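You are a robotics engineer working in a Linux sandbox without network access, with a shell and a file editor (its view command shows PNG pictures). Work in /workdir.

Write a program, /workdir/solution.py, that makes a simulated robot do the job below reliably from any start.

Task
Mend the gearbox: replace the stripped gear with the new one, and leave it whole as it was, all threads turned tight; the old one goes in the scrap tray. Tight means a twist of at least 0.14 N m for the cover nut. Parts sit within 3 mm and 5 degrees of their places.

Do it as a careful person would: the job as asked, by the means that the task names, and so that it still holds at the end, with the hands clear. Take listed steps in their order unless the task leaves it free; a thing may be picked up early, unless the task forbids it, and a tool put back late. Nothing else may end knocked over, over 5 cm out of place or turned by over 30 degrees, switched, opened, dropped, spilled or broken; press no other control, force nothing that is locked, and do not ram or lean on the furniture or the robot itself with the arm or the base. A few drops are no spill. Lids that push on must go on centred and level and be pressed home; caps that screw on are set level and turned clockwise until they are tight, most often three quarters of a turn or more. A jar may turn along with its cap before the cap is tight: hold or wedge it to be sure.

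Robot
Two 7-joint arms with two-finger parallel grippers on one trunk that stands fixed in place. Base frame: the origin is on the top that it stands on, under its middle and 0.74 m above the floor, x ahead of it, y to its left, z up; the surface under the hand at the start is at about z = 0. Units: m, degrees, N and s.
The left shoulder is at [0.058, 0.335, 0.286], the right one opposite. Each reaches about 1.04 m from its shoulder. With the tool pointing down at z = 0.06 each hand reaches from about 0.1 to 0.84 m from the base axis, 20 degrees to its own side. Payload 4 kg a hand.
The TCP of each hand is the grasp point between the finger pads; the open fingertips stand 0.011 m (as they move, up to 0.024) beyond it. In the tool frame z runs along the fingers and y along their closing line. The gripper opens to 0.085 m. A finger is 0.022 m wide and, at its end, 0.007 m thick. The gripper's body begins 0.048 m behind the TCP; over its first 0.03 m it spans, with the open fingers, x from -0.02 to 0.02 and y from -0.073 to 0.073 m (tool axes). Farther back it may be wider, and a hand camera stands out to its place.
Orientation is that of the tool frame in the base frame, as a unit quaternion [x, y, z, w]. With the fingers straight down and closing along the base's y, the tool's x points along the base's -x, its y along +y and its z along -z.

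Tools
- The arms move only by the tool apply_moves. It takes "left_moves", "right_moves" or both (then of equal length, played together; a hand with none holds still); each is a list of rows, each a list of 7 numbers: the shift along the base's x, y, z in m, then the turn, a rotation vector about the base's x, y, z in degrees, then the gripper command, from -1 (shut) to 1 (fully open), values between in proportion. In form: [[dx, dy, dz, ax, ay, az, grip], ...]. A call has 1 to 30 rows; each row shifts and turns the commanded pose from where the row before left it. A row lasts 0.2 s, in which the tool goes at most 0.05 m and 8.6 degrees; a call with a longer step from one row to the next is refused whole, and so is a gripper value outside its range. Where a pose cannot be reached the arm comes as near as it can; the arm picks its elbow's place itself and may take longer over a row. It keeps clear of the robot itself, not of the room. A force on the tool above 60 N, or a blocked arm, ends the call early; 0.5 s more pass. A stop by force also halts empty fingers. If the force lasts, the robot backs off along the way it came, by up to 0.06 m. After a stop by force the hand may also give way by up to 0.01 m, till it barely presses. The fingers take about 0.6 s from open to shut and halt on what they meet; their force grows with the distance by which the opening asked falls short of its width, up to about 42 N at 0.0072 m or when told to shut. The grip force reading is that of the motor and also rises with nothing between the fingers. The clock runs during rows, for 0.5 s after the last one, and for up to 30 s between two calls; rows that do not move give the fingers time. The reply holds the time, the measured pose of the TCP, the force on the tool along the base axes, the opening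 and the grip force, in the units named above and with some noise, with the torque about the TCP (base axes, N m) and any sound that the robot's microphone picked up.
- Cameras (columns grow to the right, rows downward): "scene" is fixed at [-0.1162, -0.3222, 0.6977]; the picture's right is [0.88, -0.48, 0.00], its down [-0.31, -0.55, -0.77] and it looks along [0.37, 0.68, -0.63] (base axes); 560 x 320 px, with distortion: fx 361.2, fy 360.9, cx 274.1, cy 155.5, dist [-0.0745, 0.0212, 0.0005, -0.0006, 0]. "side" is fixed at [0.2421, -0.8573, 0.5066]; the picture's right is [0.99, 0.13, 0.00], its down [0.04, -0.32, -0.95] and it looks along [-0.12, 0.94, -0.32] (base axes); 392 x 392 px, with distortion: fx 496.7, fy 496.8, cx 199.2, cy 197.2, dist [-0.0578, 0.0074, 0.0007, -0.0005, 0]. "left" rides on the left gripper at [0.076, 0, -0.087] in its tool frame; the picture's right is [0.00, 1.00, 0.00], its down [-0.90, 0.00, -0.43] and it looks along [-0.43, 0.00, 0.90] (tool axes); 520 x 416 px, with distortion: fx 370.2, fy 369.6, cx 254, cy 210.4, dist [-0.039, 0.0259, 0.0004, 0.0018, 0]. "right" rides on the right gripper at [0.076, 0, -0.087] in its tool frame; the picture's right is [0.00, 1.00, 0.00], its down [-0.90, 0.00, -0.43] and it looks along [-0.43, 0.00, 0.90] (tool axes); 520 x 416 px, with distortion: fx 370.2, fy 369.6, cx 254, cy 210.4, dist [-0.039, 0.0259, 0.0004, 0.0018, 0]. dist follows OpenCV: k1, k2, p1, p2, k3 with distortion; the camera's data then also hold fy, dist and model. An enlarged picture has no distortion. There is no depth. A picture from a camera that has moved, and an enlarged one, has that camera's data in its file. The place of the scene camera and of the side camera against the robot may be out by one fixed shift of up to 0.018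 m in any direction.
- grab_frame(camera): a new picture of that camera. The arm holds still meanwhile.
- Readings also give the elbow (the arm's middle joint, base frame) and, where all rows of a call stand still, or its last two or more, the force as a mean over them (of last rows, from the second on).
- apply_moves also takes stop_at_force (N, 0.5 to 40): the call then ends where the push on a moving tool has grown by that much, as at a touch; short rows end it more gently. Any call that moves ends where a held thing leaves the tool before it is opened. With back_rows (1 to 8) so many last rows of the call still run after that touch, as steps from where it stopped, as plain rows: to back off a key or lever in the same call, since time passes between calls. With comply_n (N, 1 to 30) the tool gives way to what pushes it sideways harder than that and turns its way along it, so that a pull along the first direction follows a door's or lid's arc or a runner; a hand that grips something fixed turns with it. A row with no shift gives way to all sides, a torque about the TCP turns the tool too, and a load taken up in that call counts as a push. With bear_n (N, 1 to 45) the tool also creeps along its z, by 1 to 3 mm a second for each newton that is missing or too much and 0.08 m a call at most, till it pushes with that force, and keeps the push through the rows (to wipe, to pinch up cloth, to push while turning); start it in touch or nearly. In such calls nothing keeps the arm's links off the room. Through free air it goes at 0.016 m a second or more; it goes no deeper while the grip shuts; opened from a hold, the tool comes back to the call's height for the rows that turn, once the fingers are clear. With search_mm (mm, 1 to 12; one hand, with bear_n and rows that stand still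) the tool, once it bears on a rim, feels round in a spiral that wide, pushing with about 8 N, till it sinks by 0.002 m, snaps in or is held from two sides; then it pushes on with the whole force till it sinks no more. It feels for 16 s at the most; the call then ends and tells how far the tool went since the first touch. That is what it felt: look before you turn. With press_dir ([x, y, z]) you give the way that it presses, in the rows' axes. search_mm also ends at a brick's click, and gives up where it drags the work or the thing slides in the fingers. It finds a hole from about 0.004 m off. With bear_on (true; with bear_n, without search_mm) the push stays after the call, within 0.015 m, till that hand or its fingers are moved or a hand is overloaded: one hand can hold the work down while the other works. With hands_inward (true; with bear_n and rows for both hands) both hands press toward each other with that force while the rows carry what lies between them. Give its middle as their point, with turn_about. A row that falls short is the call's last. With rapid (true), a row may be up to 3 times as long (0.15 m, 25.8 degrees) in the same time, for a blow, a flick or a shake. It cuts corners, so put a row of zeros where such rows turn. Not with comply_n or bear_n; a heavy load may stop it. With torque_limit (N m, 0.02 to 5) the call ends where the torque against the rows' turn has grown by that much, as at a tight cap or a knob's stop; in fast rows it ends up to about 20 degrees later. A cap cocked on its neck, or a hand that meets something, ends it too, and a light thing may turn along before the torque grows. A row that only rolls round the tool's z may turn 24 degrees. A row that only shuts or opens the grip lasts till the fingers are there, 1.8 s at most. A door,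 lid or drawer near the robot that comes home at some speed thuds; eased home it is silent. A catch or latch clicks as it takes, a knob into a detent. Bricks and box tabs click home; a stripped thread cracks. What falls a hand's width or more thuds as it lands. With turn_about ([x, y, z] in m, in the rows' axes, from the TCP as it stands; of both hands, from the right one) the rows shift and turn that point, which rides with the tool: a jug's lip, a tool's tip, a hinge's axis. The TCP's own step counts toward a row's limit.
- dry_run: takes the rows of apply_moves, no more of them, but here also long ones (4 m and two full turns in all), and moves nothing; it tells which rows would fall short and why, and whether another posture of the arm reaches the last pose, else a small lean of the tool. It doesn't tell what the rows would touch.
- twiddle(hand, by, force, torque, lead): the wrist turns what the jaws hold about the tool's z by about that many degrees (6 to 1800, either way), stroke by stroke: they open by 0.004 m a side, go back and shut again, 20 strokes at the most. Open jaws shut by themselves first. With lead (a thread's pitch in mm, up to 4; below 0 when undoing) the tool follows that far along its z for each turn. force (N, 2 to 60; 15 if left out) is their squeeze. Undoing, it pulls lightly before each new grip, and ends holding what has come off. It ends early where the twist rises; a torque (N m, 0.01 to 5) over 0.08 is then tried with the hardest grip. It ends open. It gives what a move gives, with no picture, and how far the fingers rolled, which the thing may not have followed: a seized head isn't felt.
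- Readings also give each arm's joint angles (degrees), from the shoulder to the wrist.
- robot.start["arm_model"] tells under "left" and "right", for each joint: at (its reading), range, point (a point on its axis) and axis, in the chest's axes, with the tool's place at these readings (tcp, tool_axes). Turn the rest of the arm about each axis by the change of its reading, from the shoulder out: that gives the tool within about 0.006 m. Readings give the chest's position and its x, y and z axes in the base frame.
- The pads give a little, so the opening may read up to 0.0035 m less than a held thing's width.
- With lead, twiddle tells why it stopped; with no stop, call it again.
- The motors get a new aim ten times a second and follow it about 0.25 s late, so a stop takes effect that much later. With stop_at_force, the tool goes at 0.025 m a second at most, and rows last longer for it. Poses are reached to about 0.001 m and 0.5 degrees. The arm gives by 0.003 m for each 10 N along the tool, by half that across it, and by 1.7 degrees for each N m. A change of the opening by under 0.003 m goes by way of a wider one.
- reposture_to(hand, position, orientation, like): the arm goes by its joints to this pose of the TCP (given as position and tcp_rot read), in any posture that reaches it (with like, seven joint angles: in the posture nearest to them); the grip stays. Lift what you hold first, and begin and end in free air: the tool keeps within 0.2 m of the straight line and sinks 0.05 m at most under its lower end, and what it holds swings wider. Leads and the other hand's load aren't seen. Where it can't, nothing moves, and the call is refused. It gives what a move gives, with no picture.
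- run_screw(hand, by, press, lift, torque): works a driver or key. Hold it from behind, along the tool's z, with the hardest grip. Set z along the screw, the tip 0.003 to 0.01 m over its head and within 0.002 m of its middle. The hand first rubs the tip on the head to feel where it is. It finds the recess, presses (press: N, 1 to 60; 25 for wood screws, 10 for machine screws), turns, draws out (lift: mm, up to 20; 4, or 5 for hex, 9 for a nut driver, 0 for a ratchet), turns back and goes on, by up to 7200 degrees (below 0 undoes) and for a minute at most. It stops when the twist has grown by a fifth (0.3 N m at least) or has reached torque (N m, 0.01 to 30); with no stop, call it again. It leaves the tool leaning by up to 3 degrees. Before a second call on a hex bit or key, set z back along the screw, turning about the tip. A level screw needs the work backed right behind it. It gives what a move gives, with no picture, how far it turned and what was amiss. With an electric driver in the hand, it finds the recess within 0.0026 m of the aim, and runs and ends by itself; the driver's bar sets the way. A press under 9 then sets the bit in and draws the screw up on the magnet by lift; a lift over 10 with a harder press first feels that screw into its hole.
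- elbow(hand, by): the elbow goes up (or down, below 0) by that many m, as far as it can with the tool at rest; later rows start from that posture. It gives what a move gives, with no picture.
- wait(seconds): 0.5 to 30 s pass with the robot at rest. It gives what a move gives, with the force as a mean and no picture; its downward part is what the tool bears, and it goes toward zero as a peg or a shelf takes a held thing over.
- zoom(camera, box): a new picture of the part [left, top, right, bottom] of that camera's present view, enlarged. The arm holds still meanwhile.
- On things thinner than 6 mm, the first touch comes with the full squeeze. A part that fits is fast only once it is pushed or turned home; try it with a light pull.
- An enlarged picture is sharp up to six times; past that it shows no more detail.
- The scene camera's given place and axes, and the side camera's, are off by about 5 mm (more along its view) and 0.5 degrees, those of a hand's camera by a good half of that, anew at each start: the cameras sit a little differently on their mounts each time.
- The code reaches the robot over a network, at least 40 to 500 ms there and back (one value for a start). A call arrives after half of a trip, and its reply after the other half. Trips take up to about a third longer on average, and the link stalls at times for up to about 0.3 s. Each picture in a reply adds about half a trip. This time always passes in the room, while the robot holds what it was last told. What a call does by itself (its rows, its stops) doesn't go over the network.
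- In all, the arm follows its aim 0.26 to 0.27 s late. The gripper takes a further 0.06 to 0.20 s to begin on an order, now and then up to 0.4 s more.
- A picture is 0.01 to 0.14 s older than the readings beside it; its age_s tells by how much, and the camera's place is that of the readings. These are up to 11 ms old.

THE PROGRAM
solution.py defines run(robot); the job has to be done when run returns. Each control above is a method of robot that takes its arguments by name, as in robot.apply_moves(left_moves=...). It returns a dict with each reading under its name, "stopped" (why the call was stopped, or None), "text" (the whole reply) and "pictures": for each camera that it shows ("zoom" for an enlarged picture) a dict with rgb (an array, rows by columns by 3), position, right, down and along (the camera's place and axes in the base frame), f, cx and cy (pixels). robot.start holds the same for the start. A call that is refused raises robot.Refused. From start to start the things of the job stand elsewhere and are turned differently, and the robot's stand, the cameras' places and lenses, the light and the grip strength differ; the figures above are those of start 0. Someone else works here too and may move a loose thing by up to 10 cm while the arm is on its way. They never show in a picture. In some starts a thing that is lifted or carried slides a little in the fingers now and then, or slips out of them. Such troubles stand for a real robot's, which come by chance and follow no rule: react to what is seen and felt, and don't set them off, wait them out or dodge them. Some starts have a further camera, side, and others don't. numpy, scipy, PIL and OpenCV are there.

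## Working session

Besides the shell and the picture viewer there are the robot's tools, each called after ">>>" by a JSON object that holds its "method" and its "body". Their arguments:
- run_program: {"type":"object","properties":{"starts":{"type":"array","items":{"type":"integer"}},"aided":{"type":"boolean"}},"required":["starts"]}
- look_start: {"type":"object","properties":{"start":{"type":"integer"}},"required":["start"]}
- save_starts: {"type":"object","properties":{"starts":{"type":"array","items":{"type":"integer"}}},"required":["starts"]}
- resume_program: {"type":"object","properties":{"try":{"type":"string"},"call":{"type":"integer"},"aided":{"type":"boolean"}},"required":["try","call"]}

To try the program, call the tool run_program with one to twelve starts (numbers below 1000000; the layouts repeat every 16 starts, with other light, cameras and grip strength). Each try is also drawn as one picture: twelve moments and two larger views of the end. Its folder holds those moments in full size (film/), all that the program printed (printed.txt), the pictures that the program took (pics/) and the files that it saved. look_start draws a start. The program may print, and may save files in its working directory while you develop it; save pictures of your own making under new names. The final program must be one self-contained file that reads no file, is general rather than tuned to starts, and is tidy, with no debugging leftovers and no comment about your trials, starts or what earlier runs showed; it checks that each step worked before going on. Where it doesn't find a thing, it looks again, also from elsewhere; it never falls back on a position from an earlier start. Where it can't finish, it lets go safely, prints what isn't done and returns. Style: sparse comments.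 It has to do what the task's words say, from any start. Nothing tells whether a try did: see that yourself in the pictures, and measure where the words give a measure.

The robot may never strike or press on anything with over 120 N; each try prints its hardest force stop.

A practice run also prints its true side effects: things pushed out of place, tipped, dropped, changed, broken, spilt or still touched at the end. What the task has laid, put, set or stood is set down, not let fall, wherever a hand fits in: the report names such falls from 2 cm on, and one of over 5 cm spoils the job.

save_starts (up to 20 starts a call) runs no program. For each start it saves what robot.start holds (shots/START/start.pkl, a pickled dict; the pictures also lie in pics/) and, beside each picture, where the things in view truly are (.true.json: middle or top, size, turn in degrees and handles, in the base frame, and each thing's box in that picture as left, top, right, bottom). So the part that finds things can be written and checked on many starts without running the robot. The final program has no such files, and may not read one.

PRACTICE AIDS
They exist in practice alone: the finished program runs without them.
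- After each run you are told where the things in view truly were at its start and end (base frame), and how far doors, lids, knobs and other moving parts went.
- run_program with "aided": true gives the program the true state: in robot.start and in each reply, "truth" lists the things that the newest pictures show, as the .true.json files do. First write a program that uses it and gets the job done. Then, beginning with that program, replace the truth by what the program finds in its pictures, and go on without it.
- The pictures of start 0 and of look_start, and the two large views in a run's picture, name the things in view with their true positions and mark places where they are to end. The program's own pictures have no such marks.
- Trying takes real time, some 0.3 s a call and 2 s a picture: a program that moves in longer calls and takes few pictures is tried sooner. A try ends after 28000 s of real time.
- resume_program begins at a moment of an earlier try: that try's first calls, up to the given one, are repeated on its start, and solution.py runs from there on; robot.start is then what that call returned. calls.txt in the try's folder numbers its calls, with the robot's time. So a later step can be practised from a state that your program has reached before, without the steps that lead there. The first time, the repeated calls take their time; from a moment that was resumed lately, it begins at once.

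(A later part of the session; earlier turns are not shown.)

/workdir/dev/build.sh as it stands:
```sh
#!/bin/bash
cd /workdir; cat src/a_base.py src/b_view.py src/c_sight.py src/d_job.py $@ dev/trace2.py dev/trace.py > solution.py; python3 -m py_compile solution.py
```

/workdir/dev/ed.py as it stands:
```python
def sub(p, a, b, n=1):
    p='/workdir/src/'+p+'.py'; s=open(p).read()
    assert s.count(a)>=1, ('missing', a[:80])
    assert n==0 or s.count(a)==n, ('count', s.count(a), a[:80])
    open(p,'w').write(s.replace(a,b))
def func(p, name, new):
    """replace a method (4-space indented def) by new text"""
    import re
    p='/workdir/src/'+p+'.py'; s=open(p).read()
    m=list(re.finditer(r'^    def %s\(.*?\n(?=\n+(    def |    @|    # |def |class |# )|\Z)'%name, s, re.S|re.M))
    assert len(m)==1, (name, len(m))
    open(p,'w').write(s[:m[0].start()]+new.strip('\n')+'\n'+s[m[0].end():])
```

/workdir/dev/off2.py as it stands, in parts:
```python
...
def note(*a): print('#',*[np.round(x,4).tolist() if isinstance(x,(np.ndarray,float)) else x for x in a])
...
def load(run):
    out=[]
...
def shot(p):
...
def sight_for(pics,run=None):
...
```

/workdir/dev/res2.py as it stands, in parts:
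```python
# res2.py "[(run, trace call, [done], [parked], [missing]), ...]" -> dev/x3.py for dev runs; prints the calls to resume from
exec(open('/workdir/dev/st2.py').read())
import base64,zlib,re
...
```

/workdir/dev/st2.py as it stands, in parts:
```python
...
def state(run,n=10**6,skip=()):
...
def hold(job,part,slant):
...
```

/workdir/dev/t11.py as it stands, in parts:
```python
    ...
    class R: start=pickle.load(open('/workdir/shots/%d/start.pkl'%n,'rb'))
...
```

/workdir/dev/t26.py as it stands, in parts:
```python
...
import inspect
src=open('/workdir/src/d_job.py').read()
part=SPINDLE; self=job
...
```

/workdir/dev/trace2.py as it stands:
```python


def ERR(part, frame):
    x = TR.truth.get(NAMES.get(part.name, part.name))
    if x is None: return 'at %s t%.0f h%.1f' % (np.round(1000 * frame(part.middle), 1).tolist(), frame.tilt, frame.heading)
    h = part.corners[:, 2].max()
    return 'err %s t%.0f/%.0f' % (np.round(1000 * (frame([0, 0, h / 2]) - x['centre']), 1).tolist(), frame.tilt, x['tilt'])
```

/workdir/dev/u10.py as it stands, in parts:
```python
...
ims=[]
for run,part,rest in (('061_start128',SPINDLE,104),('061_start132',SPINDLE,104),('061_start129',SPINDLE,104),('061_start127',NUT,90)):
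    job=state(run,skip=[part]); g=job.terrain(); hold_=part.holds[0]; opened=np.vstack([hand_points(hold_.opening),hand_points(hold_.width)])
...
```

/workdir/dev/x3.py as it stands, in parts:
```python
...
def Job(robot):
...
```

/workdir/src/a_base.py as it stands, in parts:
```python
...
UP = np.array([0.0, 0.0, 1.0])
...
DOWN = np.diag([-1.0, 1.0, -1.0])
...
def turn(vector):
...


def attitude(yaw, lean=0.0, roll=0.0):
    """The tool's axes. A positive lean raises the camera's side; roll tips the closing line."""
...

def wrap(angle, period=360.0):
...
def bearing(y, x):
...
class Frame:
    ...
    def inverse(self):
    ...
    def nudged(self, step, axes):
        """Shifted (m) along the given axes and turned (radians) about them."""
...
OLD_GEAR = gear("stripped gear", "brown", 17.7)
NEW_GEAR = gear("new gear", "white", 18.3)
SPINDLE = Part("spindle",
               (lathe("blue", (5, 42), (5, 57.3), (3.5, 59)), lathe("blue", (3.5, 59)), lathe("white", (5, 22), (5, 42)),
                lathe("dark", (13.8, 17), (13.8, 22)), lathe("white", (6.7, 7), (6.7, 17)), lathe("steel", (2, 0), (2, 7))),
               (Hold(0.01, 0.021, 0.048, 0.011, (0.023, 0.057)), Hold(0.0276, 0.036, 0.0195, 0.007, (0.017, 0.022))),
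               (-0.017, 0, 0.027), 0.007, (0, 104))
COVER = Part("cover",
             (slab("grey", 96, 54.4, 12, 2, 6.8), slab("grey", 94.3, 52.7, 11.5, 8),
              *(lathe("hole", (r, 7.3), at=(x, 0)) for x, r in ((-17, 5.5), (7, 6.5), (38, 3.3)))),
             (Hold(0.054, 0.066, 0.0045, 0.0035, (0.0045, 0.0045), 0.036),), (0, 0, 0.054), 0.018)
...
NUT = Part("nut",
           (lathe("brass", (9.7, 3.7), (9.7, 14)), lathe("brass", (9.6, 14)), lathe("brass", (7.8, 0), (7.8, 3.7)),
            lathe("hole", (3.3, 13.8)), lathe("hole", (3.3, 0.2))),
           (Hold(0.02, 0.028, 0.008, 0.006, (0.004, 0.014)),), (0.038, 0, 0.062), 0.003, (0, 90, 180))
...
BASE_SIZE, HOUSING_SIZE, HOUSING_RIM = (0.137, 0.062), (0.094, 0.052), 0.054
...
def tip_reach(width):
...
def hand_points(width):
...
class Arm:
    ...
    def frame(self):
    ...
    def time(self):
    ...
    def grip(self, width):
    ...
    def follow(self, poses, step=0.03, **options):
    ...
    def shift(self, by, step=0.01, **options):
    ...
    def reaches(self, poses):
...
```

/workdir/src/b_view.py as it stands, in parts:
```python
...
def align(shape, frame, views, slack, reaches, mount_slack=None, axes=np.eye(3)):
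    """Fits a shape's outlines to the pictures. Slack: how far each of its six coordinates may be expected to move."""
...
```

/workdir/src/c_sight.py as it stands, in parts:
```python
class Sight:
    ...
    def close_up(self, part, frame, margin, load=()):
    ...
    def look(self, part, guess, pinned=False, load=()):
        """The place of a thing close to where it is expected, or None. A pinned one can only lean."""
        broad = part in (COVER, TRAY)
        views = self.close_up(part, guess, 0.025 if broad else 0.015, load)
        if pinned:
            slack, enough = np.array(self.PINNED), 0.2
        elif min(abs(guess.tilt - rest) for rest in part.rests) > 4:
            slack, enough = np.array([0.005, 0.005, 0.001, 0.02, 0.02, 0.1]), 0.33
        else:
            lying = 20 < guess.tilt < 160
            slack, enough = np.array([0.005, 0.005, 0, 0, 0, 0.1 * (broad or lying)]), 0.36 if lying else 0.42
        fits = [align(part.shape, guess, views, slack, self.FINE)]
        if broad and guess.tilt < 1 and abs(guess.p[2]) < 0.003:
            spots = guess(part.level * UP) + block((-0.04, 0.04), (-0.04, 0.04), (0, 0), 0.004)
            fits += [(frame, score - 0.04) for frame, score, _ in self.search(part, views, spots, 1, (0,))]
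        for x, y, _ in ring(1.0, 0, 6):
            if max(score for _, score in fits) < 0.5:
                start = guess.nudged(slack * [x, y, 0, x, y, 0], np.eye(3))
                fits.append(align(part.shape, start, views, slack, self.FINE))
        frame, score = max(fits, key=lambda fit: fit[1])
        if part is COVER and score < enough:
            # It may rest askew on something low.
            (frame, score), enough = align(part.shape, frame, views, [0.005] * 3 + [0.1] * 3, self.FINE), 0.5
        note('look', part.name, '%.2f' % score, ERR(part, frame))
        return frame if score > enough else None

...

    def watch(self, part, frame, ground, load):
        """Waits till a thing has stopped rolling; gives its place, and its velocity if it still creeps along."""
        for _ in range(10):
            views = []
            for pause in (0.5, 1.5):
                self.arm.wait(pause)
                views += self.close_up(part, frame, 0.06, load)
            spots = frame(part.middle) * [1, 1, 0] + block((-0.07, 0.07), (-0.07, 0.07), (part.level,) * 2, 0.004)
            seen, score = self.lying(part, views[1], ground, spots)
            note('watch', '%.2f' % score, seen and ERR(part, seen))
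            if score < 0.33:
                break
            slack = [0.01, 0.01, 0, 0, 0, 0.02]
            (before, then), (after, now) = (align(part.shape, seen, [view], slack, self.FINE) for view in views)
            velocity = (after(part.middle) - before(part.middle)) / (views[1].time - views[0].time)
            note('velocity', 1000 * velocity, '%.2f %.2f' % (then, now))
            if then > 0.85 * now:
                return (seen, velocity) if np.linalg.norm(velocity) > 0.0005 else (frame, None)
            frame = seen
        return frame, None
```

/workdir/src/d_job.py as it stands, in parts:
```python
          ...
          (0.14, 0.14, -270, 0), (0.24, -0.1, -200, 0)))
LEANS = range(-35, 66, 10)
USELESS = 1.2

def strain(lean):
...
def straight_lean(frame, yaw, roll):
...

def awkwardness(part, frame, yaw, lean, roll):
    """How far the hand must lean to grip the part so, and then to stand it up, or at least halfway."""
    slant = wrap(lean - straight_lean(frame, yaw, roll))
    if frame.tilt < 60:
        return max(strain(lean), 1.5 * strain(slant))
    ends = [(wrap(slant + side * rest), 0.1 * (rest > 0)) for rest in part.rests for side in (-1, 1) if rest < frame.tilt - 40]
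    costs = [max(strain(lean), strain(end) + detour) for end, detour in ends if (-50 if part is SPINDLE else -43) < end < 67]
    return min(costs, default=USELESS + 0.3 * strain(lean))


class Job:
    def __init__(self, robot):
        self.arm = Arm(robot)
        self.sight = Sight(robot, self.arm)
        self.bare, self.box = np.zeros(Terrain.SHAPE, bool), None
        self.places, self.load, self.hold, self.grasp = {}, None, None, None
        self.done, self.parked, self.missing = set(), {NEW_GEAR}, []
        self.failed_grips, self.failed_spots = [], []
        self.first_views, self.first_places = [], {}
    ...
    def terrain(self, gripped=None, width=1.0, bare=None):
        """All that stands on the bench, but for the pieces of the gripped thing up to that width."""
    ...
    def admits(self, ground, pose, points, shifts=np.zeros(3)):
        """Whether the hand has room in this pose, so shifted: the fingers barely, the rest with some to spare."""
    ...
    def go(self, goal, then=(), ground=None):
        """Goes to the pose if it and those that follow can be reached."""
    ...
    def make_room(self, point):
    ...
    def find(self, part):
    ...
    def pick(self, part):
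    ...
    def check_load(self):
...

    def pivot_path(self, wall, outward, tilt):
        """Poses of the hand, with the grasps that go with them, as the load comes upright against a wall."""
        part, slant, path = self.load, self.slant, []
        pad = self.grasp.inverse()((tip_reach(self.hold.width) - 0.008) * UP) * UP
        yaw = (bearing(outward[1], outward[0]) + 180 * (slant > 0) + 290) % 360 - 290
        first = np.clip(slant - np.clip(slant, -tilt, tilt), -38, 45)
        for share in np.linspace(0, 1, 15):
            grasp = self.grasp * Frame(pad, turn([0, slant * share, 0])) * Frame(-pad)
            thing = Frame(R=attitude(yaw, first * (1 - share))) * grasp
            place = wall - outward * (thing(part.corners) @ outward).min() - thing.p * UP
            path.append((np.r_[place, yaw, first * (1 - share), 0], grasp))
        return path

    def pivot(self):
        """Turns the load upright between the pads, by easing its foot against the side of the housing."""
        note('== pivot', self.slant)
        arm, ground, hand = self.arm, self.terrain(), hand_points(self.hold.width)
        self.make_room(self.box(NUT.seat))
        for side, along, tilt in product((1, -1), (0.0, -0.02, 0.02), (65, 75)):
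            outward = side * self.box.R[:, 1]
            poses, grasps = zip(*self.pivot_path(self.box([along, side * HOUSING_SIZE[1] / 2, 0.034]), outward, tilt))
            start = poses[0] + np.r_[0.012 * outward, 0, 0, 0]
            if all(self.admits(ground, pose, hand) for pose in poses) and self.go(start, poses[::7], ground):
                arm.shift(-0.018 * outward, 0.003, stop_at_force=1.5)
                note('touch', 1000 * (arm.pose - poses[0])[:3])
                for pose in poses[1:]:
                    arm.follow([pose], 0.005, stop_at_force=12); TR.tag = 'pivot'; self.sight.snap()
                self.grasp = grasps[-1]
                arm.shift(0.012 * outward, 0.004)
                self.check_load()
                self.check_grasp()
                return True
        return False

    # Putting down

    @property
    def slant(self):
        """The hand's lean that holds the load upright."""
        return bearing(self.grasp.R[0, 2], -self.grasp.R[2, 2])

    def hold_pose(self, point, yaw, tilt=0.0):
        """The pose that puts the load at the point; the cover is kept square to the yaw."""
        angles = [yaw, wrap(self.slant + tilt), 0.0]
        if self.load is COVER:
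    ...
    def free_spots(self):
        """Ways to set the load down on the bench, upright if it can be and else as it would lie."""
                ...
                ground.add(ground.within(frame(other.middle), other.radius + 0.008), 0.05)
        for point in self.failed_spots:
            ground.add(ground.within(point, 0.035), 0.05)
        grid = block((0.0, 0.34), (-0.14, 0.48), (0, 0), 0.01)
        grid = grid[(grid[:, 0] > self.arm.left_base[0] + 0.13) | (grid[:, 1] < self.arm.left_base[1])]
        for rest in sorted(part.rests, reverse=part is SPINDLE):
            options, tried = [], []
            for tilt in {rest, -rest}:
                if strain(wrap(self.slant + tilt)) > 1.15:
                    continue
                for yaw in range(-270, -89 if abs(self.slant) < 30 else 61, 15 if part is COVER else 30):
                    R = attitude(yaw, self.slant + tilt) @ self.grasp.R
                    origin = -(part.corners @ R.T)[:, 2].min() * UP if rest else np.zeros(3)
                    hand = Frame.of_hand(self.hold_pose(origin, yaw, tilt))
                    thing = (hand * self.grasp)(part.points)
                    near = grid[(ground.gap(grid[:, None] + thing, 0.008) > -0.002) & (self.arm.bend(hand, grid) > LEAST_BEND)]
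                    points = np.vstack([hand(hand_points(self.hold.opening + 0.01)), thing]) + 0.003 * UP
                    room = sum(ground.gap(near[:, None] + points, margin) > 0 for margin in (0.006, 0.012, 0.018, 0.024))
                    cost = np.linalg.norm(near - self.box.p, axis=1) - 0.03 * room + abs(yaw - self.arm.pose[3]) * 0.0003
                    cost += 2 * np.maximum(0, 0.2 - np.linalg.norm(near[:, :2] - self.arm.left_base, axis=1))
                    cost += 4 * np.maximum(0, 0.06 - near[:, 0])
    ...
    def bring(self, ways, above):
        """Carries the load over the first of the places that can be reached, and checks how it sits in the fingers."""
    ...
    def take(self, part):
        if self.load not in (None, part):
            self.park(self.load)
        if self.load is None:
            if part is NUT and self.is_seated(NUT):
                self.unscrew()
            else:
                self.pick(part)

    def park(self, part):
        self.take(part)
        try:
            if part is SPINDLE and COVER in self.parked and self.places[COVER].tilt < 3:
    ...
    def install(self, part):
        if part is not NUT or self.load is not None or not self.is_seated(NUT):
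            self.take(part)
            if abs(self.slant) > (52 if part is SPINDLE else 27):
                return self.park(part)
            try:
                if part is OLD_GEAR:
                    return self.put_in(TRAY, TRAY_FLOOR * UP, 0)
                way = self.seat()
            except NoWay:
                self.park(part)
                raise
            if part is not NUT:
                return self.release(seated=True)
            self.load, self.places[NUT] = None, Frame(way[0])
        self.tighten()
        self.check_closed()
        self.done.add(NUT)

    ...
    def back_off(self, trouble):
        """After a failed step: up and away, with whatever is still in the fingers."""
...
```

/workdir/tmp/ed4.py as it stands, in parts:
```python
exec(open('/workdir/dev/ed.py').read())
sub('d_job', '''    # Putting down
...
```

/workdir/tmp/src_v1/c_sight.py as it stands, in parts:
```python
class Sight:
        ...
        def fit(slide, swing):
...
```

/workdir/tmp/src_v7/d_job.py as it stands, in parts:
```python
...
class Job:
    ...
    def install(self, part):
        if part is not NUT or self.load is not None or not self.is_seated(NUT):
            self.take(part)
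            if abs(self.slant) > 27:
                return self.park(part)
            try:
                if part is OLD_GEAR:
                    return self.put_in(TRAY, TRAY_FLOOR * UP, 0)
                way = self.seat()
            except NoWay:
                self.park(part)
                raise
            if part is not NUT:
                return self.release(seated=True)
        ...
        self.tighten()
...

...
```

```bash
cd /workdir && cat > tmp/ed5.py <<'EOF'
exec(open('/workdir/dev/ed.py').read())
s=open('/workdir/src/d_job.py').read()
a=s.index('def awkwardness'); b=s.index('class Job')
s=s[:a]+'''def awkwardness(part, frame, yaw, lean, roll):
    """How hard it is to grip the part so, and then to bring it upright; a nut on its head, halfway."""
    slant = wrap(lean - straight_lean(frame, yaw, roll))
    if frame.tilt < 60 or part is COVER:
        return max(strain(lean), 1.5 * strain(slant))
    beyond = min(abs(slant), abs(abs(slant) - 90) if frame.tilt > 130 else 180) - 66 if part is NUT else abs(slant) - MOST_PIVOT
    return 0.3 * strain(lean) + (0.6 + beyond / 100 if beyond < 0 else USELESS)


'''+s[b:]
open('/workdir/src/d_job.py','w').write(s)
sub('d_job', "LEANS = range(-35, 66, 10)\n", "LEANS = range(-35, 56, 10)\nMOST_PIVOT = 112\n")
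sub('d_job', "if abs(self.slant) > (52 if part is SPINDLE else 27):", "if abs(self.slant) > 27:")
sub('d_job', '''                self.pick(part)

''', '''                self.pick(part)
        if part not in (NUT, COVER) and self.hold.width == part.holds[0].width and 27 < abs(self.slant) < MOST_PIVOT + 3:
            self.pivot()

''')
sub('d_job', '''                if strain(wrap(self.slant + tilt)) > 1.15:
''', '''                # The nut rights itself from a good way off.
                lean = wrap(self.slant + tilt)
                tilt -= np.sign(lean) * np.clip(abs(lean) - 35, 0, 27) * (part is NUT)
                if strain(wrap(self.slant + tilt)) > 1.15:
''')
sub('d_job', "origin = -(part.corners @ R.T)[:, 2].min() * UP if rest else np.zeros(3)", "origin = -(part.corners @ R.T)[:, 2].min() * UP if tilt else np.zeros(3)")
EOF
python3 tmp/ed5.py
cat > dev/u11.py <<'EOF'
exec(open('/workdir/dev/st2.py').read())
for run in ('061_start128','061_start132','061_start129'):
  for part in (SPINDLE,NEW_GEAR):
    job=state(run,skip=[SPINDLE,part]); g=job.terrain()
    for slant in (-112,-95,-75,-40,40,75,95,112):
        hold(job,part,slant); hand=hand_points(job.hold.width); txt=''
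        for side, along, tilt in product((1, -1), (0.0, -0.02, 0.02), (65, 75)):
            outward = side * job.box.R[:, 1]
            poses, grasps = zip(*job.pivot_path(job.box([along, side * HOUSING_SIZE[1] / 2, 0.034]), outward, tilt))
            start = poses[0] + np.r_[0.012 * outward, 0, 0, 0]
            ad=[bool(job.admits(g,p,hand)) for p in poses]
            txt+=' %s%s'%('ok' if all(ad) else '%2d'%ad.index(False),'G' if job.go(start,poses[::7],g) else '-')
        job.grasp=grasps[-1]
        print(run[-3:],part.name[:5],slant,txt,round(job.slant))
print(np.array(poses)[::2])
EOF
python3 dev/u11.py | grep -v '^#'
```

```text
128 spind -112  okG okG okG okG okG okG okG okG okG okG okG okG 0
128 spind -95  okG okG okG okG okG okG okG okG okG okG okG okG 0
128 spind -75  okG okG okG okG okG okG okG okG okG okG okG okG 0
128 spind -40  okG okG okG okG okG okG okG okG ok- ok- okG okG 0
128 spind 40  okG okG okG okG okG okG okG okG ok- ok- okG okG 0
128 spind 75  okG okG okG okG okG okG okG okG okG okG okG okG 0
128 spind 95  okG okG okG okG okG okG okG okG okG okG okG okG 0
128 spind 112  okG okG okG okG okG okG okG okG okG okG okG okG 0
128 new g -112  okG okG okG okG okG okG okG okG  0-  0- okG okG 0
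128 new g -95  okG okG okG okG okG okG okG okG ok- ok- okG okG 0
128 new g -75  okG okG okG okG okG okG okG okG ok-  5- okG okG 0
128 new g -40  okG okG okG okG okG okG okG okG ok- ok- okG okG 0
128 new g 40  okG okG okG okG okG okG okG okG ok- ok- okG okG 0
128 new g 75  okG okG okG okG okG okG okG okG ok-  5- okG okG 0
128 new g 95  okG okG okG okG okG okG okG okG ok- ok- okG okG 0
128 new g 112  okG okG okG okG okG okG okG okG ok-  0- okG okG 0
132 spind -112  okG okG okG okG okG okG okG okG okG okG okG okG 0
132 spind -95  okG okG okG okG okG okG okG okG okG okG okG okG 0
132 spind -75  okG okG okG okG okG okG okG okG okG okG okG okG 0
132 spind -40  okG okG okG okG okG okG okG okG ok- ok- okG okG 0
132 spind 40  okG okG okG okG okG okG okG okG ok- ok- ok- ok- 0
132 spind 75  okG okG okG okG okG okG okG  0- okG  0- okG  0- 0
132 spind 95  okG okG okG okG okG okG okG okG okG okG okG okG 0
132 spind 112  okG okG okG okG okG okG okG okG okG okG okG okG 0
132 new g -112  okG okG okG okG okG okG okG okG  0-  0- okG okG 0
132 new g -95  okG okG okG okG okG okG okG okG ok- ok- okG okG 0
132 new g -75  okG okG okG okG okG okG okG okG ok-  5- okG okG 0
132 new g -40  okG okG okG okG okG okG okG okG ok- ok- okG okG 0
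132 new g 40  okG okG okG okG okG okG okG okG ok- ok- ok- ok- 0
132 new g 75  okG okG okG okG okG okG okG  0- ok-  0- okG  0- 0
132 new g 95  okG okG okG okG okG okG okG okG ok- ok- okG okG 0
132 new g 112  okG okG okG okG okG okG okG okG ok-  0- okG okG 0
129 spind -112  okG okG okG okG okG okG okG okG okG okG okG okG 0
129 spind -95  okG okG okG okG okG okG okG okG okG okG okG okG 0
129 spind -75  okG okG okG okG okG okG okG okG okG okG okG okG 0
129 spind -40  okG okG okG okG okG okG okG okG ok- ok- okG okG 0
129 spind 40  okG okG okG okG okG okG okG okG ok- ok- okG okG 0
129 spind 75  okG okG okG okG okG okG okG okG okG okG okG okG 0
129 spind 95  okG okG okG okG okG okG okG okG okG okG okG okG 0
129 spind 112  okG okG okG okG okG okG okG okG okG okG okG okG 0
129 new g -112  okG okG okG okG okG okG okG okG  0-  0- okG okG 0
129 new g -95  okG okG okG okG okG okG okG okG ok- ok- okG okG 0
129 new g -75  okG okG okG okG okG okG okG okG ok-  5- okG okG 0
129 new g -40  okG okG okG okG okG okG okG okG ok- ok- okG okG 0
129 new g 40  okG okG okG okG okG okG okG okG ok- ok- okG okG 0
129 new g 75  okG okG okG okG okG okG okG okG ok-  5- okG okG 0
129 new g 95  okG okG okG okG okG okG okG okG ok- ok- okG okG 0
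129 new g 112  okG okG okG okG okG okG okG okG ok-  0- okG okG 0
[[   0.215    0.21     0.056 -180.      37.       0.   ]
 [   0.214    0.21     0.064 -180.      31.714    0.   ]
 [   0.212    0.21     0.071 -180.      26.429    0.   ]
 [   0.211    0.21     0.077 -180.      21.143    0.   ]
 [   0.211    0.21     0.082 -180.      15.857    0.   ]
 [   0.209    0.21     0.086 -180.      10.571    0.   ]
 [   0.207    0.21     0.088 -180.       5.286    0.   ]
 [   0.204    0.21     0.089 -180.       0.       0.   ]]
```

```bash
cd /workdir && cat > dev/y2.py <<'EOF'

def work(self):
    arm = self.arm
    for _ in range(10):
        try:
            if self.missing: self.find(self.missing[0]); continue
            if SPINDLE in self.done: return
            self.install(SPINDLE)
        except Trouble as trouble:
            print(trouble); self.back_off(trouble)
Job.work = work
EOF
dev/build.sh dev/y2.py dev/x3.py
```

```text
(no output)
```

>>> {"method": "resume_program", "body": {"try": "061_start128", "call": 290, "aided": true}}

```text
start 128: the program ran to its end; ended at 622 s after 146 calls; force stops 0; side effects: none; picture: runs/064_start128/film.png
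truly, at the start (base frame, m): new gear middle [0.262, 0.419, 0.024], turned -95.0 degrees; clutch spindle middle [0.16, 0.173, 0.057], turned -90.0 degrees; gear cover middle [0.16, 0.19, 0.058], turned -90.0 degrees; cover nut middle [0.16, 0.228, 0.069], turned -90.0 degrees; scrap tray top [0.177, 0.039, 0.004], turned -106.0 degrees; gearbox leaflet middle [0.391, 0.153, 0.133], turned -90.0 degrees; scrap tray middle [0.177, 0.039, 0.013], turned -106.0 degrees; former cheek middle [0.213, -0.192, 0.02], turned -88.0 degrees
truly, at the end (base frame, m): new gear middle [0.262, 0.419, 0.024], turned -95.0 degrees; clutch spindle middle [0.15, 0.169, 0.054], turned -86.0 degrees; gear cover middle [0.119, -0.071, 0.004], turned -45.0 degrees; cover nut middle [0.08, 0.131, 0.007], turned 22.0 degrees; stripped gear middle [0.16, 0.197, 0.046], turned -90.0 degrees; scrap tray top [0.177, 0.039, 0.004], turned -106.0 degrees; scrap tray middle [0.177, 0.039, 0.013], turned -106.0 degrees; gearbox leaflet middle [0.391, 0.153, 0.133], turned -90.0 degrees; gear block middle [0.17, 0.335, 0.009], turned -90.0 degrees; former cheek middle [0.213, -0.192, 0.02], turned -88.0 degrees; cheek rest middle [0.125, -0.192, 0.009], turned -90.0 degrees
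The gearbox is mended.
sim 622 s, real 163 s, 144 calls
```

```bash
cd /workdir && sed -n '/== pivot/,$p' runs/064_start128/log.txt | grep -v "pic pivot\|dry ok" | cut -c1-190 | head -70;  grep -c . runs/064_start128/log.txt; grep "^# ==" runs/064_start128/log.txt
```

```text
# == pivot -98.9649
93 app13 t570.2 [190.7 119.1 140.5] y-202.7 l0.0 F[0.6, 0.7, -0.5] M[0.01, 0.01, 0.0] w9.7 g40  E[10, -11, 64] spind[207, 112, 124] y-107 t98 
94 rep t573.0 [190.0 119.3 140.6] y-202.7 l0.0 F[1.1, 0.0, -0.3] M[-0.01, 0.01, -0.01] w9.7 g40  E[10, -11, 64] spind[206, 112, 124] y-107 t99 
96 app14 t576.7 [88.8 190.7 95.8] y-180.0 l-34.6 F[0.0, 0.6, -0.2] M[0.0, 0.01, 0.03] w9.7 g40  E[22, -5, 55] spind[94, 191, 72] y-106 t64 
97 elb t578.1 [88.4 190.6 95.5] y-180.0 l-34.3 F[0.8, -0.4, -0.2] M[-0.02, -0.03, 0.03] w9.7 g40 by=0.3 E[19, -3, 56] right hand out of reach, approached as far as the arm can: row 1
98 app6 t580.0 [87.5 190.3 70.1] y-180.0 l-33.9 F[0.2, 0.6, -0.7] M[0.03, -0.01, -0.01] w9.7 g40 stop=4 E[19, -2, 54] spind[93, 190, 47] y-106 t64 
99 app6 t582.1 [102.3 189.9 70.1] y-180.0 l-34.1 F[-0.1, 0.6, 0.3] M[-0.03, 0.03, -0.02] w9.7 g40 stop=1.5 E[19, -2, 54] spind[108, 190, 47] y-106 t64 stopped in row 6 (right hand): the forc
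# touch [2.3487, 0.0393, -0.1284]
100 app1 t583.0 [100.5 189.6 74.3] y-180.0 l-31.2 F[0.5, -0.4, 0.2] M[-0.01, 0.01, 0.04] w9.7 g40 stop=12 E[18, -3, 55] spind[107, 190, 51] y-104 t67 
102 app1 t584.2 [99.7 190.0 77.4] y-179.9 l-29.7 F[-3.7, -0.5, 0.1] M[-0.05, 0.14, -0.03] w9.7 g39 stop=12 E[17, -3, 56] spind[107, 190, 54] y-103 t69 
104 app2 t585.7 [98.6 189.4 79.7] y-179.8 l-27.4 F[-9.5, -0.2, -3.3] M[0.02, 0.38, -0.03] w9.7 g40 stop=12 E[16, -3, 56] spind[107, 189, 57] y-102 t70 
106 app2 t587.1 [101.3 189.7 86.8] y-179.5 l-24.7 F[-13.0, -2.5, 1.0] M[-0.03, 0.48, -0.06] w9.7 g40 stop=12 E[15, -3, 57] spind[109, 190, 62] y-107 t61 
108 app2 t588.5 [102.4 190.2 89.0] y-179.9 l-22.3 F[-20.2, -2.1, 3.8] M[-0.07, 0.7, -0.05] w9.7 g40 stop=12 E[14, -4, 58] spind[110, 190, 63] y-110 t57 
110 app2 t589.9 [109.3 190.6 92.7] y-179.7 l-19.6 F[-19.0, -0.7, 6.5] M[-0.01, 0.79, 0.0] w9.7 g40 stop=12 E[13, -4, 58] spind[115, 191, 64] y-115 t41 
112 app1 t591.1 [116.5 190.8 91.3] y-180.3 l-16.3 F[-14.0, 2.5, 3.6] M[0.06, 0.57, 0.05] w9.7 g40 stop=12 E[12, -4, 59] spind[120, 191, 62] y-120 t26 
114 app2 t592.5 [116.5 190.6 92.1] y-180.5 l-14.1 F[-9.2, 2.8, -0.4] M[0.12, 0.45, 0.02] w9.7 g40 stop=12 E[11, -4, 59] spind[120, 191, 62] y-121 t25 
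116 app2 t593.9 [114.3 187.9 95.2] y-179.7 l-11.4 F[-4.7, 0.4, -0.7] M[0.0, 0.2, 0.0] w9.7 g40 stop=12 E[10, -4, 59] spind[120, 188, 65] y-119 t27 
118 app1 t595.1 [113.1 189.5 98.7] y-180.1 l-9.9 F[-3.8, -0.8, -1.5] M[-0.02, 0.23, -0.02] w9.7 g40 stop=12 E[9, -4, 60] spind[119, 189, 69] y-119 t28 
120 app1 t596.2 [112.4 189.8 98.9] y-180.1 l-7.7 F[-8.6, -0.9, -0.9] M[-0.09, 0.42, -0.04] w9.7 g40 stop=12 E[8, -5, 60] spind[119, 190, 69] y-120 t28 
122 app1 t597.4 [114.6 189.7 100.6] y-179.5 l-5.3 F[-10.8, -1.9, 1.4] M[-0.03, 0.5, 0.02] w9.7 g40 stop=12 E[7, -5, 60] spind[121, 190, 71] y-120 t23 
124 app1 t598.6 [118.1 190.5 102.0] y-180.0 l-2.2 F[-9.3, 0.0, 2.9] M[-0.02, 0.47, -0.02] w9.7 g40 stop=12 E[6, -5, 60] spind[124, 190, 72] y-122 t14 
126 app1 t599.8 [124.5 190.5 100.6] y-180.1 l0.3 F[-5.5, -0.7, 1.2] M[-0.02, 0.28, 0.02] w9.7 g40 stop=12 E[5, -5, 60] spind[129, 191, 70] y-123 t2 
128 app3 t601.4 [115.1 189.9 99.7] y-180.3 l1.0 F[0.6, 0.0, -0.7] M[-0.03, 0.0, -0.01] w9.7 g40  E[4, -5, 60] spind[120, 190, 70] y-123 t2 
129 pic held spindle
# held spindle 0.49 err [-3.0, 0.1, -7.6] t2/2 change [0.1, 0.0, 0.0]
# == seat spindle
131 app5 t603.7 [159.3 173.5 138.6] y-180.1 l-0.3 F[0.2, -1.3, 0.3] M[-0.03, -0.01, 0.02] w9.7 g40  E[7, -7, 62] spind[163, 173, 108] y-123 t0 
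132 pic held spindle
# held spindle 0.47 err [-4.9, 0.4, -8.4] t1/0 change [0.1, 0.0, 1.7]
133 app7 t606.1 [161.4 171.0 105.0] y-180.1 l-1.1 F[-0.2, 0.5, -0.4] M[0.03, 0.01, 0.01] w9.7 g40 stop=4 E[8, -6, 61] spind[165, 171, 75] y-123 t0 
134 app1 t607.0 [161.1 173.4 106.1] y-179.5 l-1.4 F[0.5, -0.9, 0.2] M[-0.02, 0.03, 0.0] w9.7 g40  E[8, -6, 61] spind[164, 173, 76] y-123 t1 
135 app1 t608.0 [160.9 173.2 105.9] y-179.8 l-1.3 F[-0.1, 0.0, -0.4] M[0.0, 0.0, 0.03] w9.7 g40  E[8, -6, 61] 
136 app1 t608.9 [160.1 172.2 104.6] y-179.8 l-1.3 F[0.4, -0.7, -0.1] M[0.0, -0.02, -0.01] w9.7 g40  E[8, -6, 61] spind[164, 172, 74] y-123 t1 
137 app1 t609.8 [161.0 173.1 105.9] y-179.8 l-1.3 F[-0.6, -0.4, -1.8] M[-0.02, 0.01, 0.0] w9.7 g40  E[8, -6, 61] spind[164, 173, 76] y-123 t1 
138 app7 t611.9 [160.3 173.1 93.9] y-179.8 l-1.3 F[-0.2, -0.7, 1.7] M[-0.07, 0.02, -0.02] w9.7 g39 stop=3 E[8, -5, 60] spind[164, 173, 64] y-123 t1 
139 app12 t615.0 [160.3 173.4 93.9] y-179.8 l-1.3 F[0.0, -1.7, 4.2] M[-0.07, -0.04, -0.02] w9.7 g40 bear=5,comp=1.5,pres=[0, 0, -1] E[8, -5, 60] 
# short -1.5875
140 app1 t616.5 [160.3 173.3 93.8] y-179.8 l-1.3 F[0.6, 0.2, -0.4] M[-0.02, -0.02, 0.01] w20.7 g0  E[8, -5, 60] spind[150, 169, 54] y-86 t54 
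141 app3 t617.8 [160.6 173.3 121.0] y-179.8 l-1.3 F[0.5, -0.2, 0.7] M[0.01, 0.0, 0.01] w20.7 g0  E[8, -7, 61] 
142 pic look spindle
# look spindle 0.39 err [7.5, 1.1, 2.3] t7/54
143 app5 t620.0 [159.9 174.8 220.8] y-179.7 l-1.1 F[-0.1, -0.2, -0.4] M[0.0, 0.02, 0.02] w20.7 g0  E[7, -11, 64] 
144 app1 t621.5 [160.0 175.1 220.3] y-179.7 l-1.1 F[0.2, 0.2, 1.0] M[-0.01, 0.01, 0.01] w85.4 g0  E[7, -11, 64] 
172
# == find spindle
# == pick spindle
# == put in cover
# == set down spindle
# == find spindle
# == pick spindle
# == pivot -98.9649
# == seat spindle
```

```bash
cd /workdir && python3 dev/pv.py 4 390 '064_start128' 101 107 113 121 127 129 132 142; cat > dev/u12.py <<'EOF'
import glob,re,numpy as np,collections
d=collections.defaultdict(list)
for f in sorted(glob.glob('runs/0[3-6]*/log.txt')):
    what=''
    for l in open(f):
        if l.startswith('# == '): what=l[5:].strip()
        m=re.match(r'# look (.*?) (\d\.\d\d) err (\[.*\]) t(\d+)/(\d+)',l)
        if m and what.startswith(('seat','put in cover')) and m[1] in ('spindle','new gear','cover'):
            e=np.linalg.norm(eval(m[3])); d[what,m[1],e<3].append((float(m[2]),int(m[4]),int(m[5])))
for k,v in d.items(): print(k,len(v),np.percentile([x[0] for x in v],[0,2,10,50,90,100]), sorted(v)[:4])
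EOF
python3 dev/u12.py
```

```text
8
('put in cover', 'cover', np.True_) 110 [0.6    0.6118 0.65   0.71   0.76   0.79  ] [(0.6, 0, 0), (0.6, 0, 0), (0.61, 0, 0), (0.62, 0, 0)]
('put in cover', 'spindle', np.True_) 106 [0.48 0.61 0.64 0.67 0.69 0.73] [(0.48, 0, 0), (0.59, 0, 0), (0.61, 0, 0), (0.61, 0, 0)]
('seat new gear', 'new gear', np.True_) 77 [0.32   0.3652 0.422  0.51   0.55   0.59  ] [(0.32, 1, 0), (0.36, 1, 0), (0.37, 1, 0), (0.37, 1, 0)]
('seat spindle', 'spindle', np.True_) 74 [0.54   0.5546 0.58   0.655  0.68   0.7   ] [(0.54, 0, 0), (0.55, 1, 0), (0.56, 1, 0), (0.57, 0, 0)]
('seat cover', 'cover', np.True_) 76 [0.55 0.55 0.56 0.59 0.61 0.62] [(0.55, 0, 0), (0.55, 0, 0), (0.55, 0, 0), (0.55, 0, 0)]
('put in cover', 'cover', np.False_) 3 [0.35   0.3608 0.404  0.62   0.62   0.62  ] [(0.35, 0, 0), (0.62, 0, 0), (0.62, 0, 0)]
('seat spindle', 'spindle', np.False_) 1 [0.39 0.39 0.39 0.39 0.39 0.39] [(0.39, 7, 54)]
```

View /workdir/tmp/a.png

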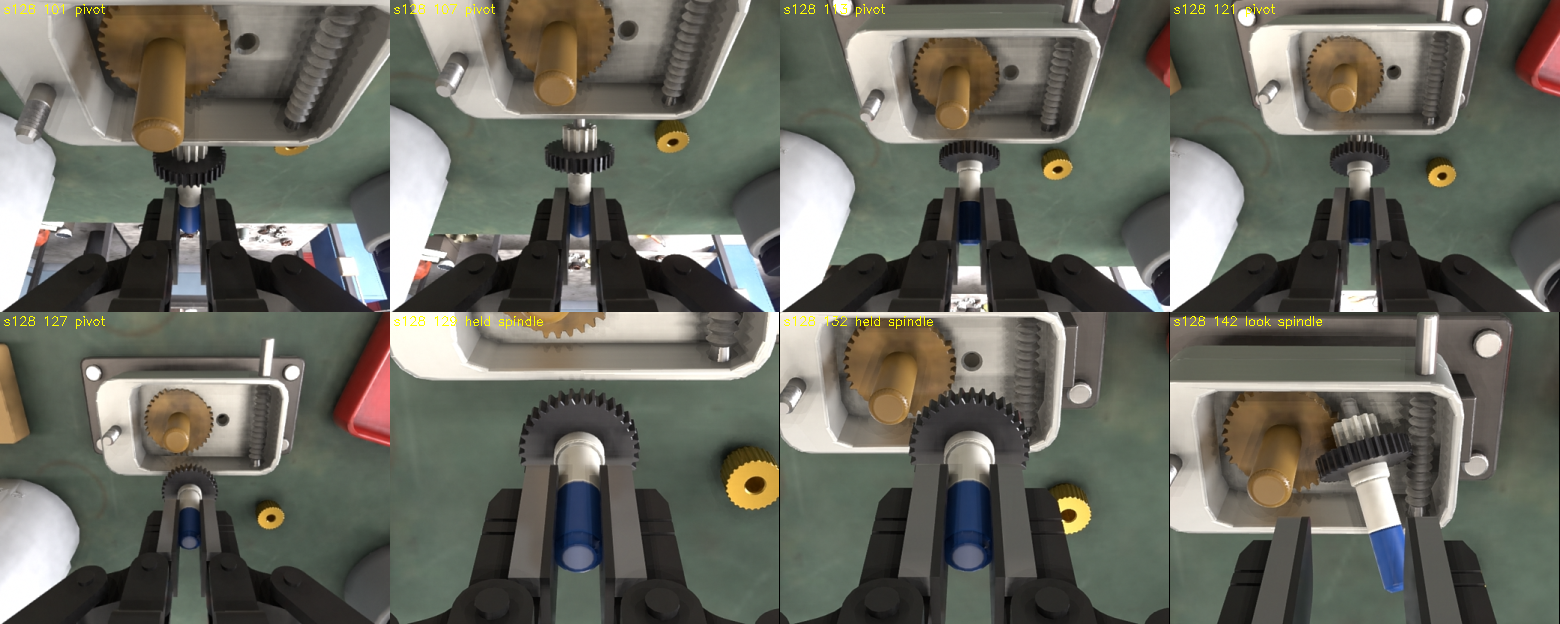

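```bash
cd /workdir && cat > tmp/ed6.py <<'EOF'
exec(open('/workdir/dev/ed.py').read())
sub('c_sight', '''    def watch(self''', '''    def held_loosely(self, part, grasp):
        """The part's place in the hand when it may have turned and slid either way between the pads, or None."""
        hand = self.arm.frame
        views, middle = self.close_up(part, hand * grasp, 0.008), Frame(grasp(part.middle))
        slack = [0.01, 0.0002, 0.01, 0, 0.3, 0]
        starts = [hand * middle * Frame([x, 0, z], turn([0, angle, 0])) * middle.inverse() * grasp
                  for x, z, angle in product((-0.004, 0.004), (-0.009, 0, 0.009), (-15, 0, 15))]
        frame, score = max((align(part.shape, start, views, slack, self.FINE, axes=hand.R) for start in starts),
                           key=lambda fit: fit[1])
        frame, score = align(part.shape, frame, views, slack, self.FINE[2:], axes=hand.R)
        note('loosely', part.name, '%.2f' % score, ERR(part, frame))
        return hand.inverse() * frame if score > 0.4 else None

    def watch(self''')
sub('c_sight', "slack, enough = np.array(self.PINNED), 0.2", "slack, enough = np.array(self.PINNED), 0.44 if part is SPINDLE else 0.2")
EOF
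python3 tmp/ed6.py; cat > dev/u13.py <<'EOF'
exec(open('/workdir/dev/off2.py').read())
rng=np.random.default_rng(0); note=lambda *a: None; res={}
for run in ['runs/064_start128']+sorted(glob.glob('runs/04[0-9]*'))[::3]:
    try: pics=load(run); s=sight_for(pics,run) if '064' not in run else sight_for(load('runs/061_start128'),'runs/061_start128')
    except Exception as e: continue
    if s.bench is None: continue
    for part in (SPINDLE,NEW_GEAR,OLD_GEAR):
      for p in [p for p in pics if p['tag']=='held '+part.name and p['truth'][part.name]['tilt']<3][-2:]:
        class A: frame=shot(p)[1]
        s.arm=A; s.close_up=lambda *a: s.views([shot(p)]); t=p['truth'][part.name]
        true=A.frame.inverse()*Frame(np.array(t['centre'])-part.middle); m=Frame(true(part.middle)*[1,0,1])
        g=m*Frame([rng.uniform(-5,5)/1000,0,rng.uniform(-9,9)/1000],turn([0,rng.uniform(-12,12),0])@DOWN)*Frame(-part.middle)
        t0=time.time(); f=s.held_loosely(part,g)
        e=np.r_[1000*(f(part.middle)-true(part.middle)),(A.frame*f).tilt-t['tilt']] if f else np.full(4,99)
        res.setdefault(part.name,[]).append(e)
        if '064' in run: print(np.round(e,1),time.time()-t0)
for k,v in res.items(): print(k,len(v)); print(np.round(np.percentile(v,[0,10,50,90,100],axis=0).T,1))
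EOF
timeout 550 python3 dev/u13.py; cat > dev/u12.py <<'EOF'
import glob,re,numpy as np,collections
d=[]
for f in sorted(glob.glob('runs/0[3-6]*/log.txt')):
    what='';n=0
    for l in open(f):
        if l.startswith('# == '): what=l[5:].strip()
        m=re.match(r'# look spindle (\d\.\d\d) err',l)
        if m and what=='pick spindle' and n==0: d.append(float(m[1])); n=1
print(sorted(d)[:10],len(d))
EOF
python3 dev/u12.py
```

```text
[ 2.  -0.  -2.3 -1.2] 0.28080153465270996
[ 0.9 -0.5 -1.8  0.8] 0.3029515743255615
spindle 24
[[-3.2 -0.6  0.9  2.   4.9]
 [-0.5 -0.4 -0.3  0.4  0.7]
 [-8.  -2.2  0.7  2.9  5.8]
 [-1.2 -0.4  1.4  3.1  6.6]]
new gear 22
[[ -5.6  -1.3   2.4   3.8   5.8]
 [ -0.8  -0.4   0.    0.5   0.6]
 [-10.   -8.1  -3.7  -1.6   7. ]
 [ -0.3   0.3   2.5   8.8  18.7]]
stripped gear 22
[[  1.7   1.8   2.7   3.4   6.8]
 [ -0.1   0.1   0.4   0.7   1. ]
 [-12.7  -5.8  -4.8  -3.9  -3.7]
 [  3.4   4.2   4.9   5.5  28.7]]
[0.57, 0.59, 0.59, 0.6, 0.6, 0.6, 0.6, 0.61, 0.61, 0.61] 98
```

```bash
cd /workdir && cat > tmp/ed7.py <<'EOF'
exec(open('/workdir/dev/ed.py').read())
func('c_sight', 'held_loosely', '''
    def held_askew(self, part, grasp):
        """The part's place in the hand, or None, when no more is known than how far down it reaches."""
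        hand = self.arm.frame
        views, slack = self.close_up(part, hand * grasp, 0.008), [0.01, 0.0002, 0, 0, 0.3, 0]
        starts = [hand * grasp.nudged(np.array([x, 0, 0, 0, angle, 0]), np.eye(3))
                  for x, angle in product((-0.01, -0.005, 0, 0.005, 0.01), (-0.2, 0, 0.2))]
        fits = [align(part.shape, start, views, slack, self.FINE, axes=hand.R) for start in starts]
        frame, score = max(fits, key=lambda fit: fit[1])
        note('askew', part.name, '%.2f' % score, ERR(part, frame))
        return hand.inverse() * frame if score > 0.4 else None
''')
EOF
python3 tmp/ed7.py; sed -i 's/        t0=time.time(); f=s.held_loosely(part,g)/        g.p[2]=true.p[2]; t0=time.time(); f=s.held_askew(part,g)/; s/1000\*(f(part.middle)-true(part.middle))/1000*(f.p-true.p)/' dev/u13.py; timeout 550 python3 dev/u13.py
```

```text
[ 2.4 -0.3  0.   1. ] 0.2514994144439697
[ 0.9 -0.4  0.   2.1] 0.24740099906921387
spindle 24
[[-0.2  0.7  1.4  2.2  2.4]
 [-0.5 -0.5 -0.2  0.4  0.9]
 [-0.  -0.   0.   0.   0. ]
 [-0.6 -0.3  0.4  1.1  2.1]]
new gear 22
[[-5.7 -1.3  1.1  1.6  3.6]
 [-0.9 -0.5  0.1  0.6  0.7]
 [-0.  -0.   0.   0.   0. ]
 [-0.7  0.   0.9  2.5  8.7]]
stripped gear 22
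[[-4.5 -1.2 -0.6  0.4  0.7]
 [-0.2 -0.1  0.2  0.7  1. ]
 [-0.  -0.   0.   0.   0. ]
 [-0.4 -0.2  0.6  2.4  6.4]]
```

```bash
cd /workdir && cat > tmp/ed8.py <<'EOF'
exec(open('/workdir/dev/ed.py').read())
sub('d_job', "return 0.3 * strain(lean) + (0.6 + beyond / 100 if beyond < 0 else USELESS)", "return 0.8 * strain(lean) ** 2 + (0.6 + beyond / 100 if beyond < 0 else USELESS)")
func('d_job', 'pivot_path', '''
    def pivot_path(self, wall, outward, tilt):
        """Poses of the hand, with the grasps that go with them, as the load comes upright with its foot against a wall."""
        slant, path = self.slant, []
        pad = self.grasp.inverse()((tip_reach(self.hold.width) - 0.008) * UP) * UP
        yaw = (bearing(outward[1], outward[0]) + 180 * (slant > 0) + 290) % 360 - 290
        for share in np.linspace(0, 1, 15):
            lean = np.clip(slant - np.clip(slant, -tilt, tilt), -38, 45) * min(1, 1.6 * (1 - share))
            grasp = self.grasp * Frame(pad, turn([0, slant * share, 0])) * Frame(-pad)
            thing = Frame(R=attitude(yaw, lean)) * grasp
            path.append((np.r_[wall - outward * (thing(self.load.corners) @ outward).min() - thing.p * UP, yaw, lean, 0], grasp))
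        return path
''')
func('d_job', 'pivot', '''
    def pivot(self):
        """Turns the load upright between the eased pads, by pushing its foot gently against the side of the housing."""
        note('== pivot', self.slant)
        arm, ground, hand = self.arm, self.terrain(), hand_points(self.hold.width)
        self.make_room(self.box(NUT.seat))
        for side, along, tilt in product((1, -1), (0.0, -0.02, 0.02), (50, 70)):
            outward = side * self.box.R[:, 1]
            poses, grasps = zip(*self.pivot_path(self.box([along, side * HOUSING_SIZE[1] / 2, 0.026]), outward, tilt))
            start = poses[0] + np.r_[0.012 * outward, 0, 0, 0]
            if all(self.admits(ground, pose, hand) for pose in poses) and self.go(start, poses[::7], ground):
                arm.shift(-0.018 * outward, 0.003, stop_at_force=1.5)
                arm.grip(self.hold.width - 0.0035)
                arm.follow(poses[1:], 0.005, stop_at_force=22)
                arm.grip(0.0)
                self.grasp = grasps[-1]
                arm.shift(0.015 * outward, 0.004)
                self.check_load()
                return self.feel_grasp()

    def feel_grasp(self):
        """A touch of the bench tells how far down the load reaches, and a picture then tells the rest."""
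        arm, part = self.arm, self.load
        self.bring(self.free_spots(), 0.025)
        arm.shift(-0.045 * UP, 0.0015, stop_at_force=2)
        self.check_load()
        self.grasp = Frame(-(arm.frame * self.grasp).p[2] * arm.frame.R[2]) * self.grasp
        TR.tag = 'askew'
        self.grasp = self.sight.held_askew(part, self.grasp) or self.grasp
        arm.shift(0.02 * UP)
''')
EOF
python3 tmp/ed8.py; dev/build.sh dev/y2.py dev/x3.py
```

```text
(no output)
```

>>> {"method": "resume_program", "body": {"try": "061_start128", "call": 290, "aided": true}}

```text
start 128: the program ran to its end; ended at 634 s after 123 calls; force stops 0; side effects: none; picture: runs/065_start128/film.png
truly, at the start (base frame, m): new gear middle [0.262, 0.419, 0.024], turned -95.0 degrees; clutch spindle middle [0.16, 0.173, 0.057], turned -90.0 degrees; gear cover middle [0.16, 0.19, 0.058], turned -90.0 degrees; cover nut middle [0.16, 0.228, 0.069], turned -90.0 degrees; scrap tray top [0.177, 0.039, 0.004], turned -106.0 degrees; gearbox leaflet middle [0.391, 0.153, 0.133], turned -90.0 degrees; scrap tray middle [0.177, 0.039, 0.013], turned -106.0 degrees; former cheek middle [0.213, -0.192, 0.02], turned -88.0 degrees
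truly, at the end (base frame, m): new gear middle [0.262, 0.419, 0.024], turned -95.0 degrees; clutch spindle middle [0.16, 0.173, 0.057], turned -118.0 degrees; gear cover middle [0.119, -0.071, 0.004], turned -45.0 degrees; cover nut middle [0.08, 0.131, 0.007], turned 22.0 degrees; stripped gear middle [0.16, 0.197, 0.046], turned -90.0 degrees; scrap tray top [0.177, 0.039, 0.004], turned -106.0 degrees; scrap tray middle [0.177, 0.039, 0.013], turned -106.0 degrees; gearbox leaflet middle [0.391, 0.153, 0.133], turned -90.0 degrees; gear block middle [0.17, 0.335, 0.009], turned -90.0 degrees; former cheek middle [0.213, -0.192, 0.02], turned -88.0 degrees; cheek rest middle [0.125, -0.192, 0.009], turned -90.0 degrees
The gearbox is mended.
sim 634 s, real 213 s, 121 calls
```

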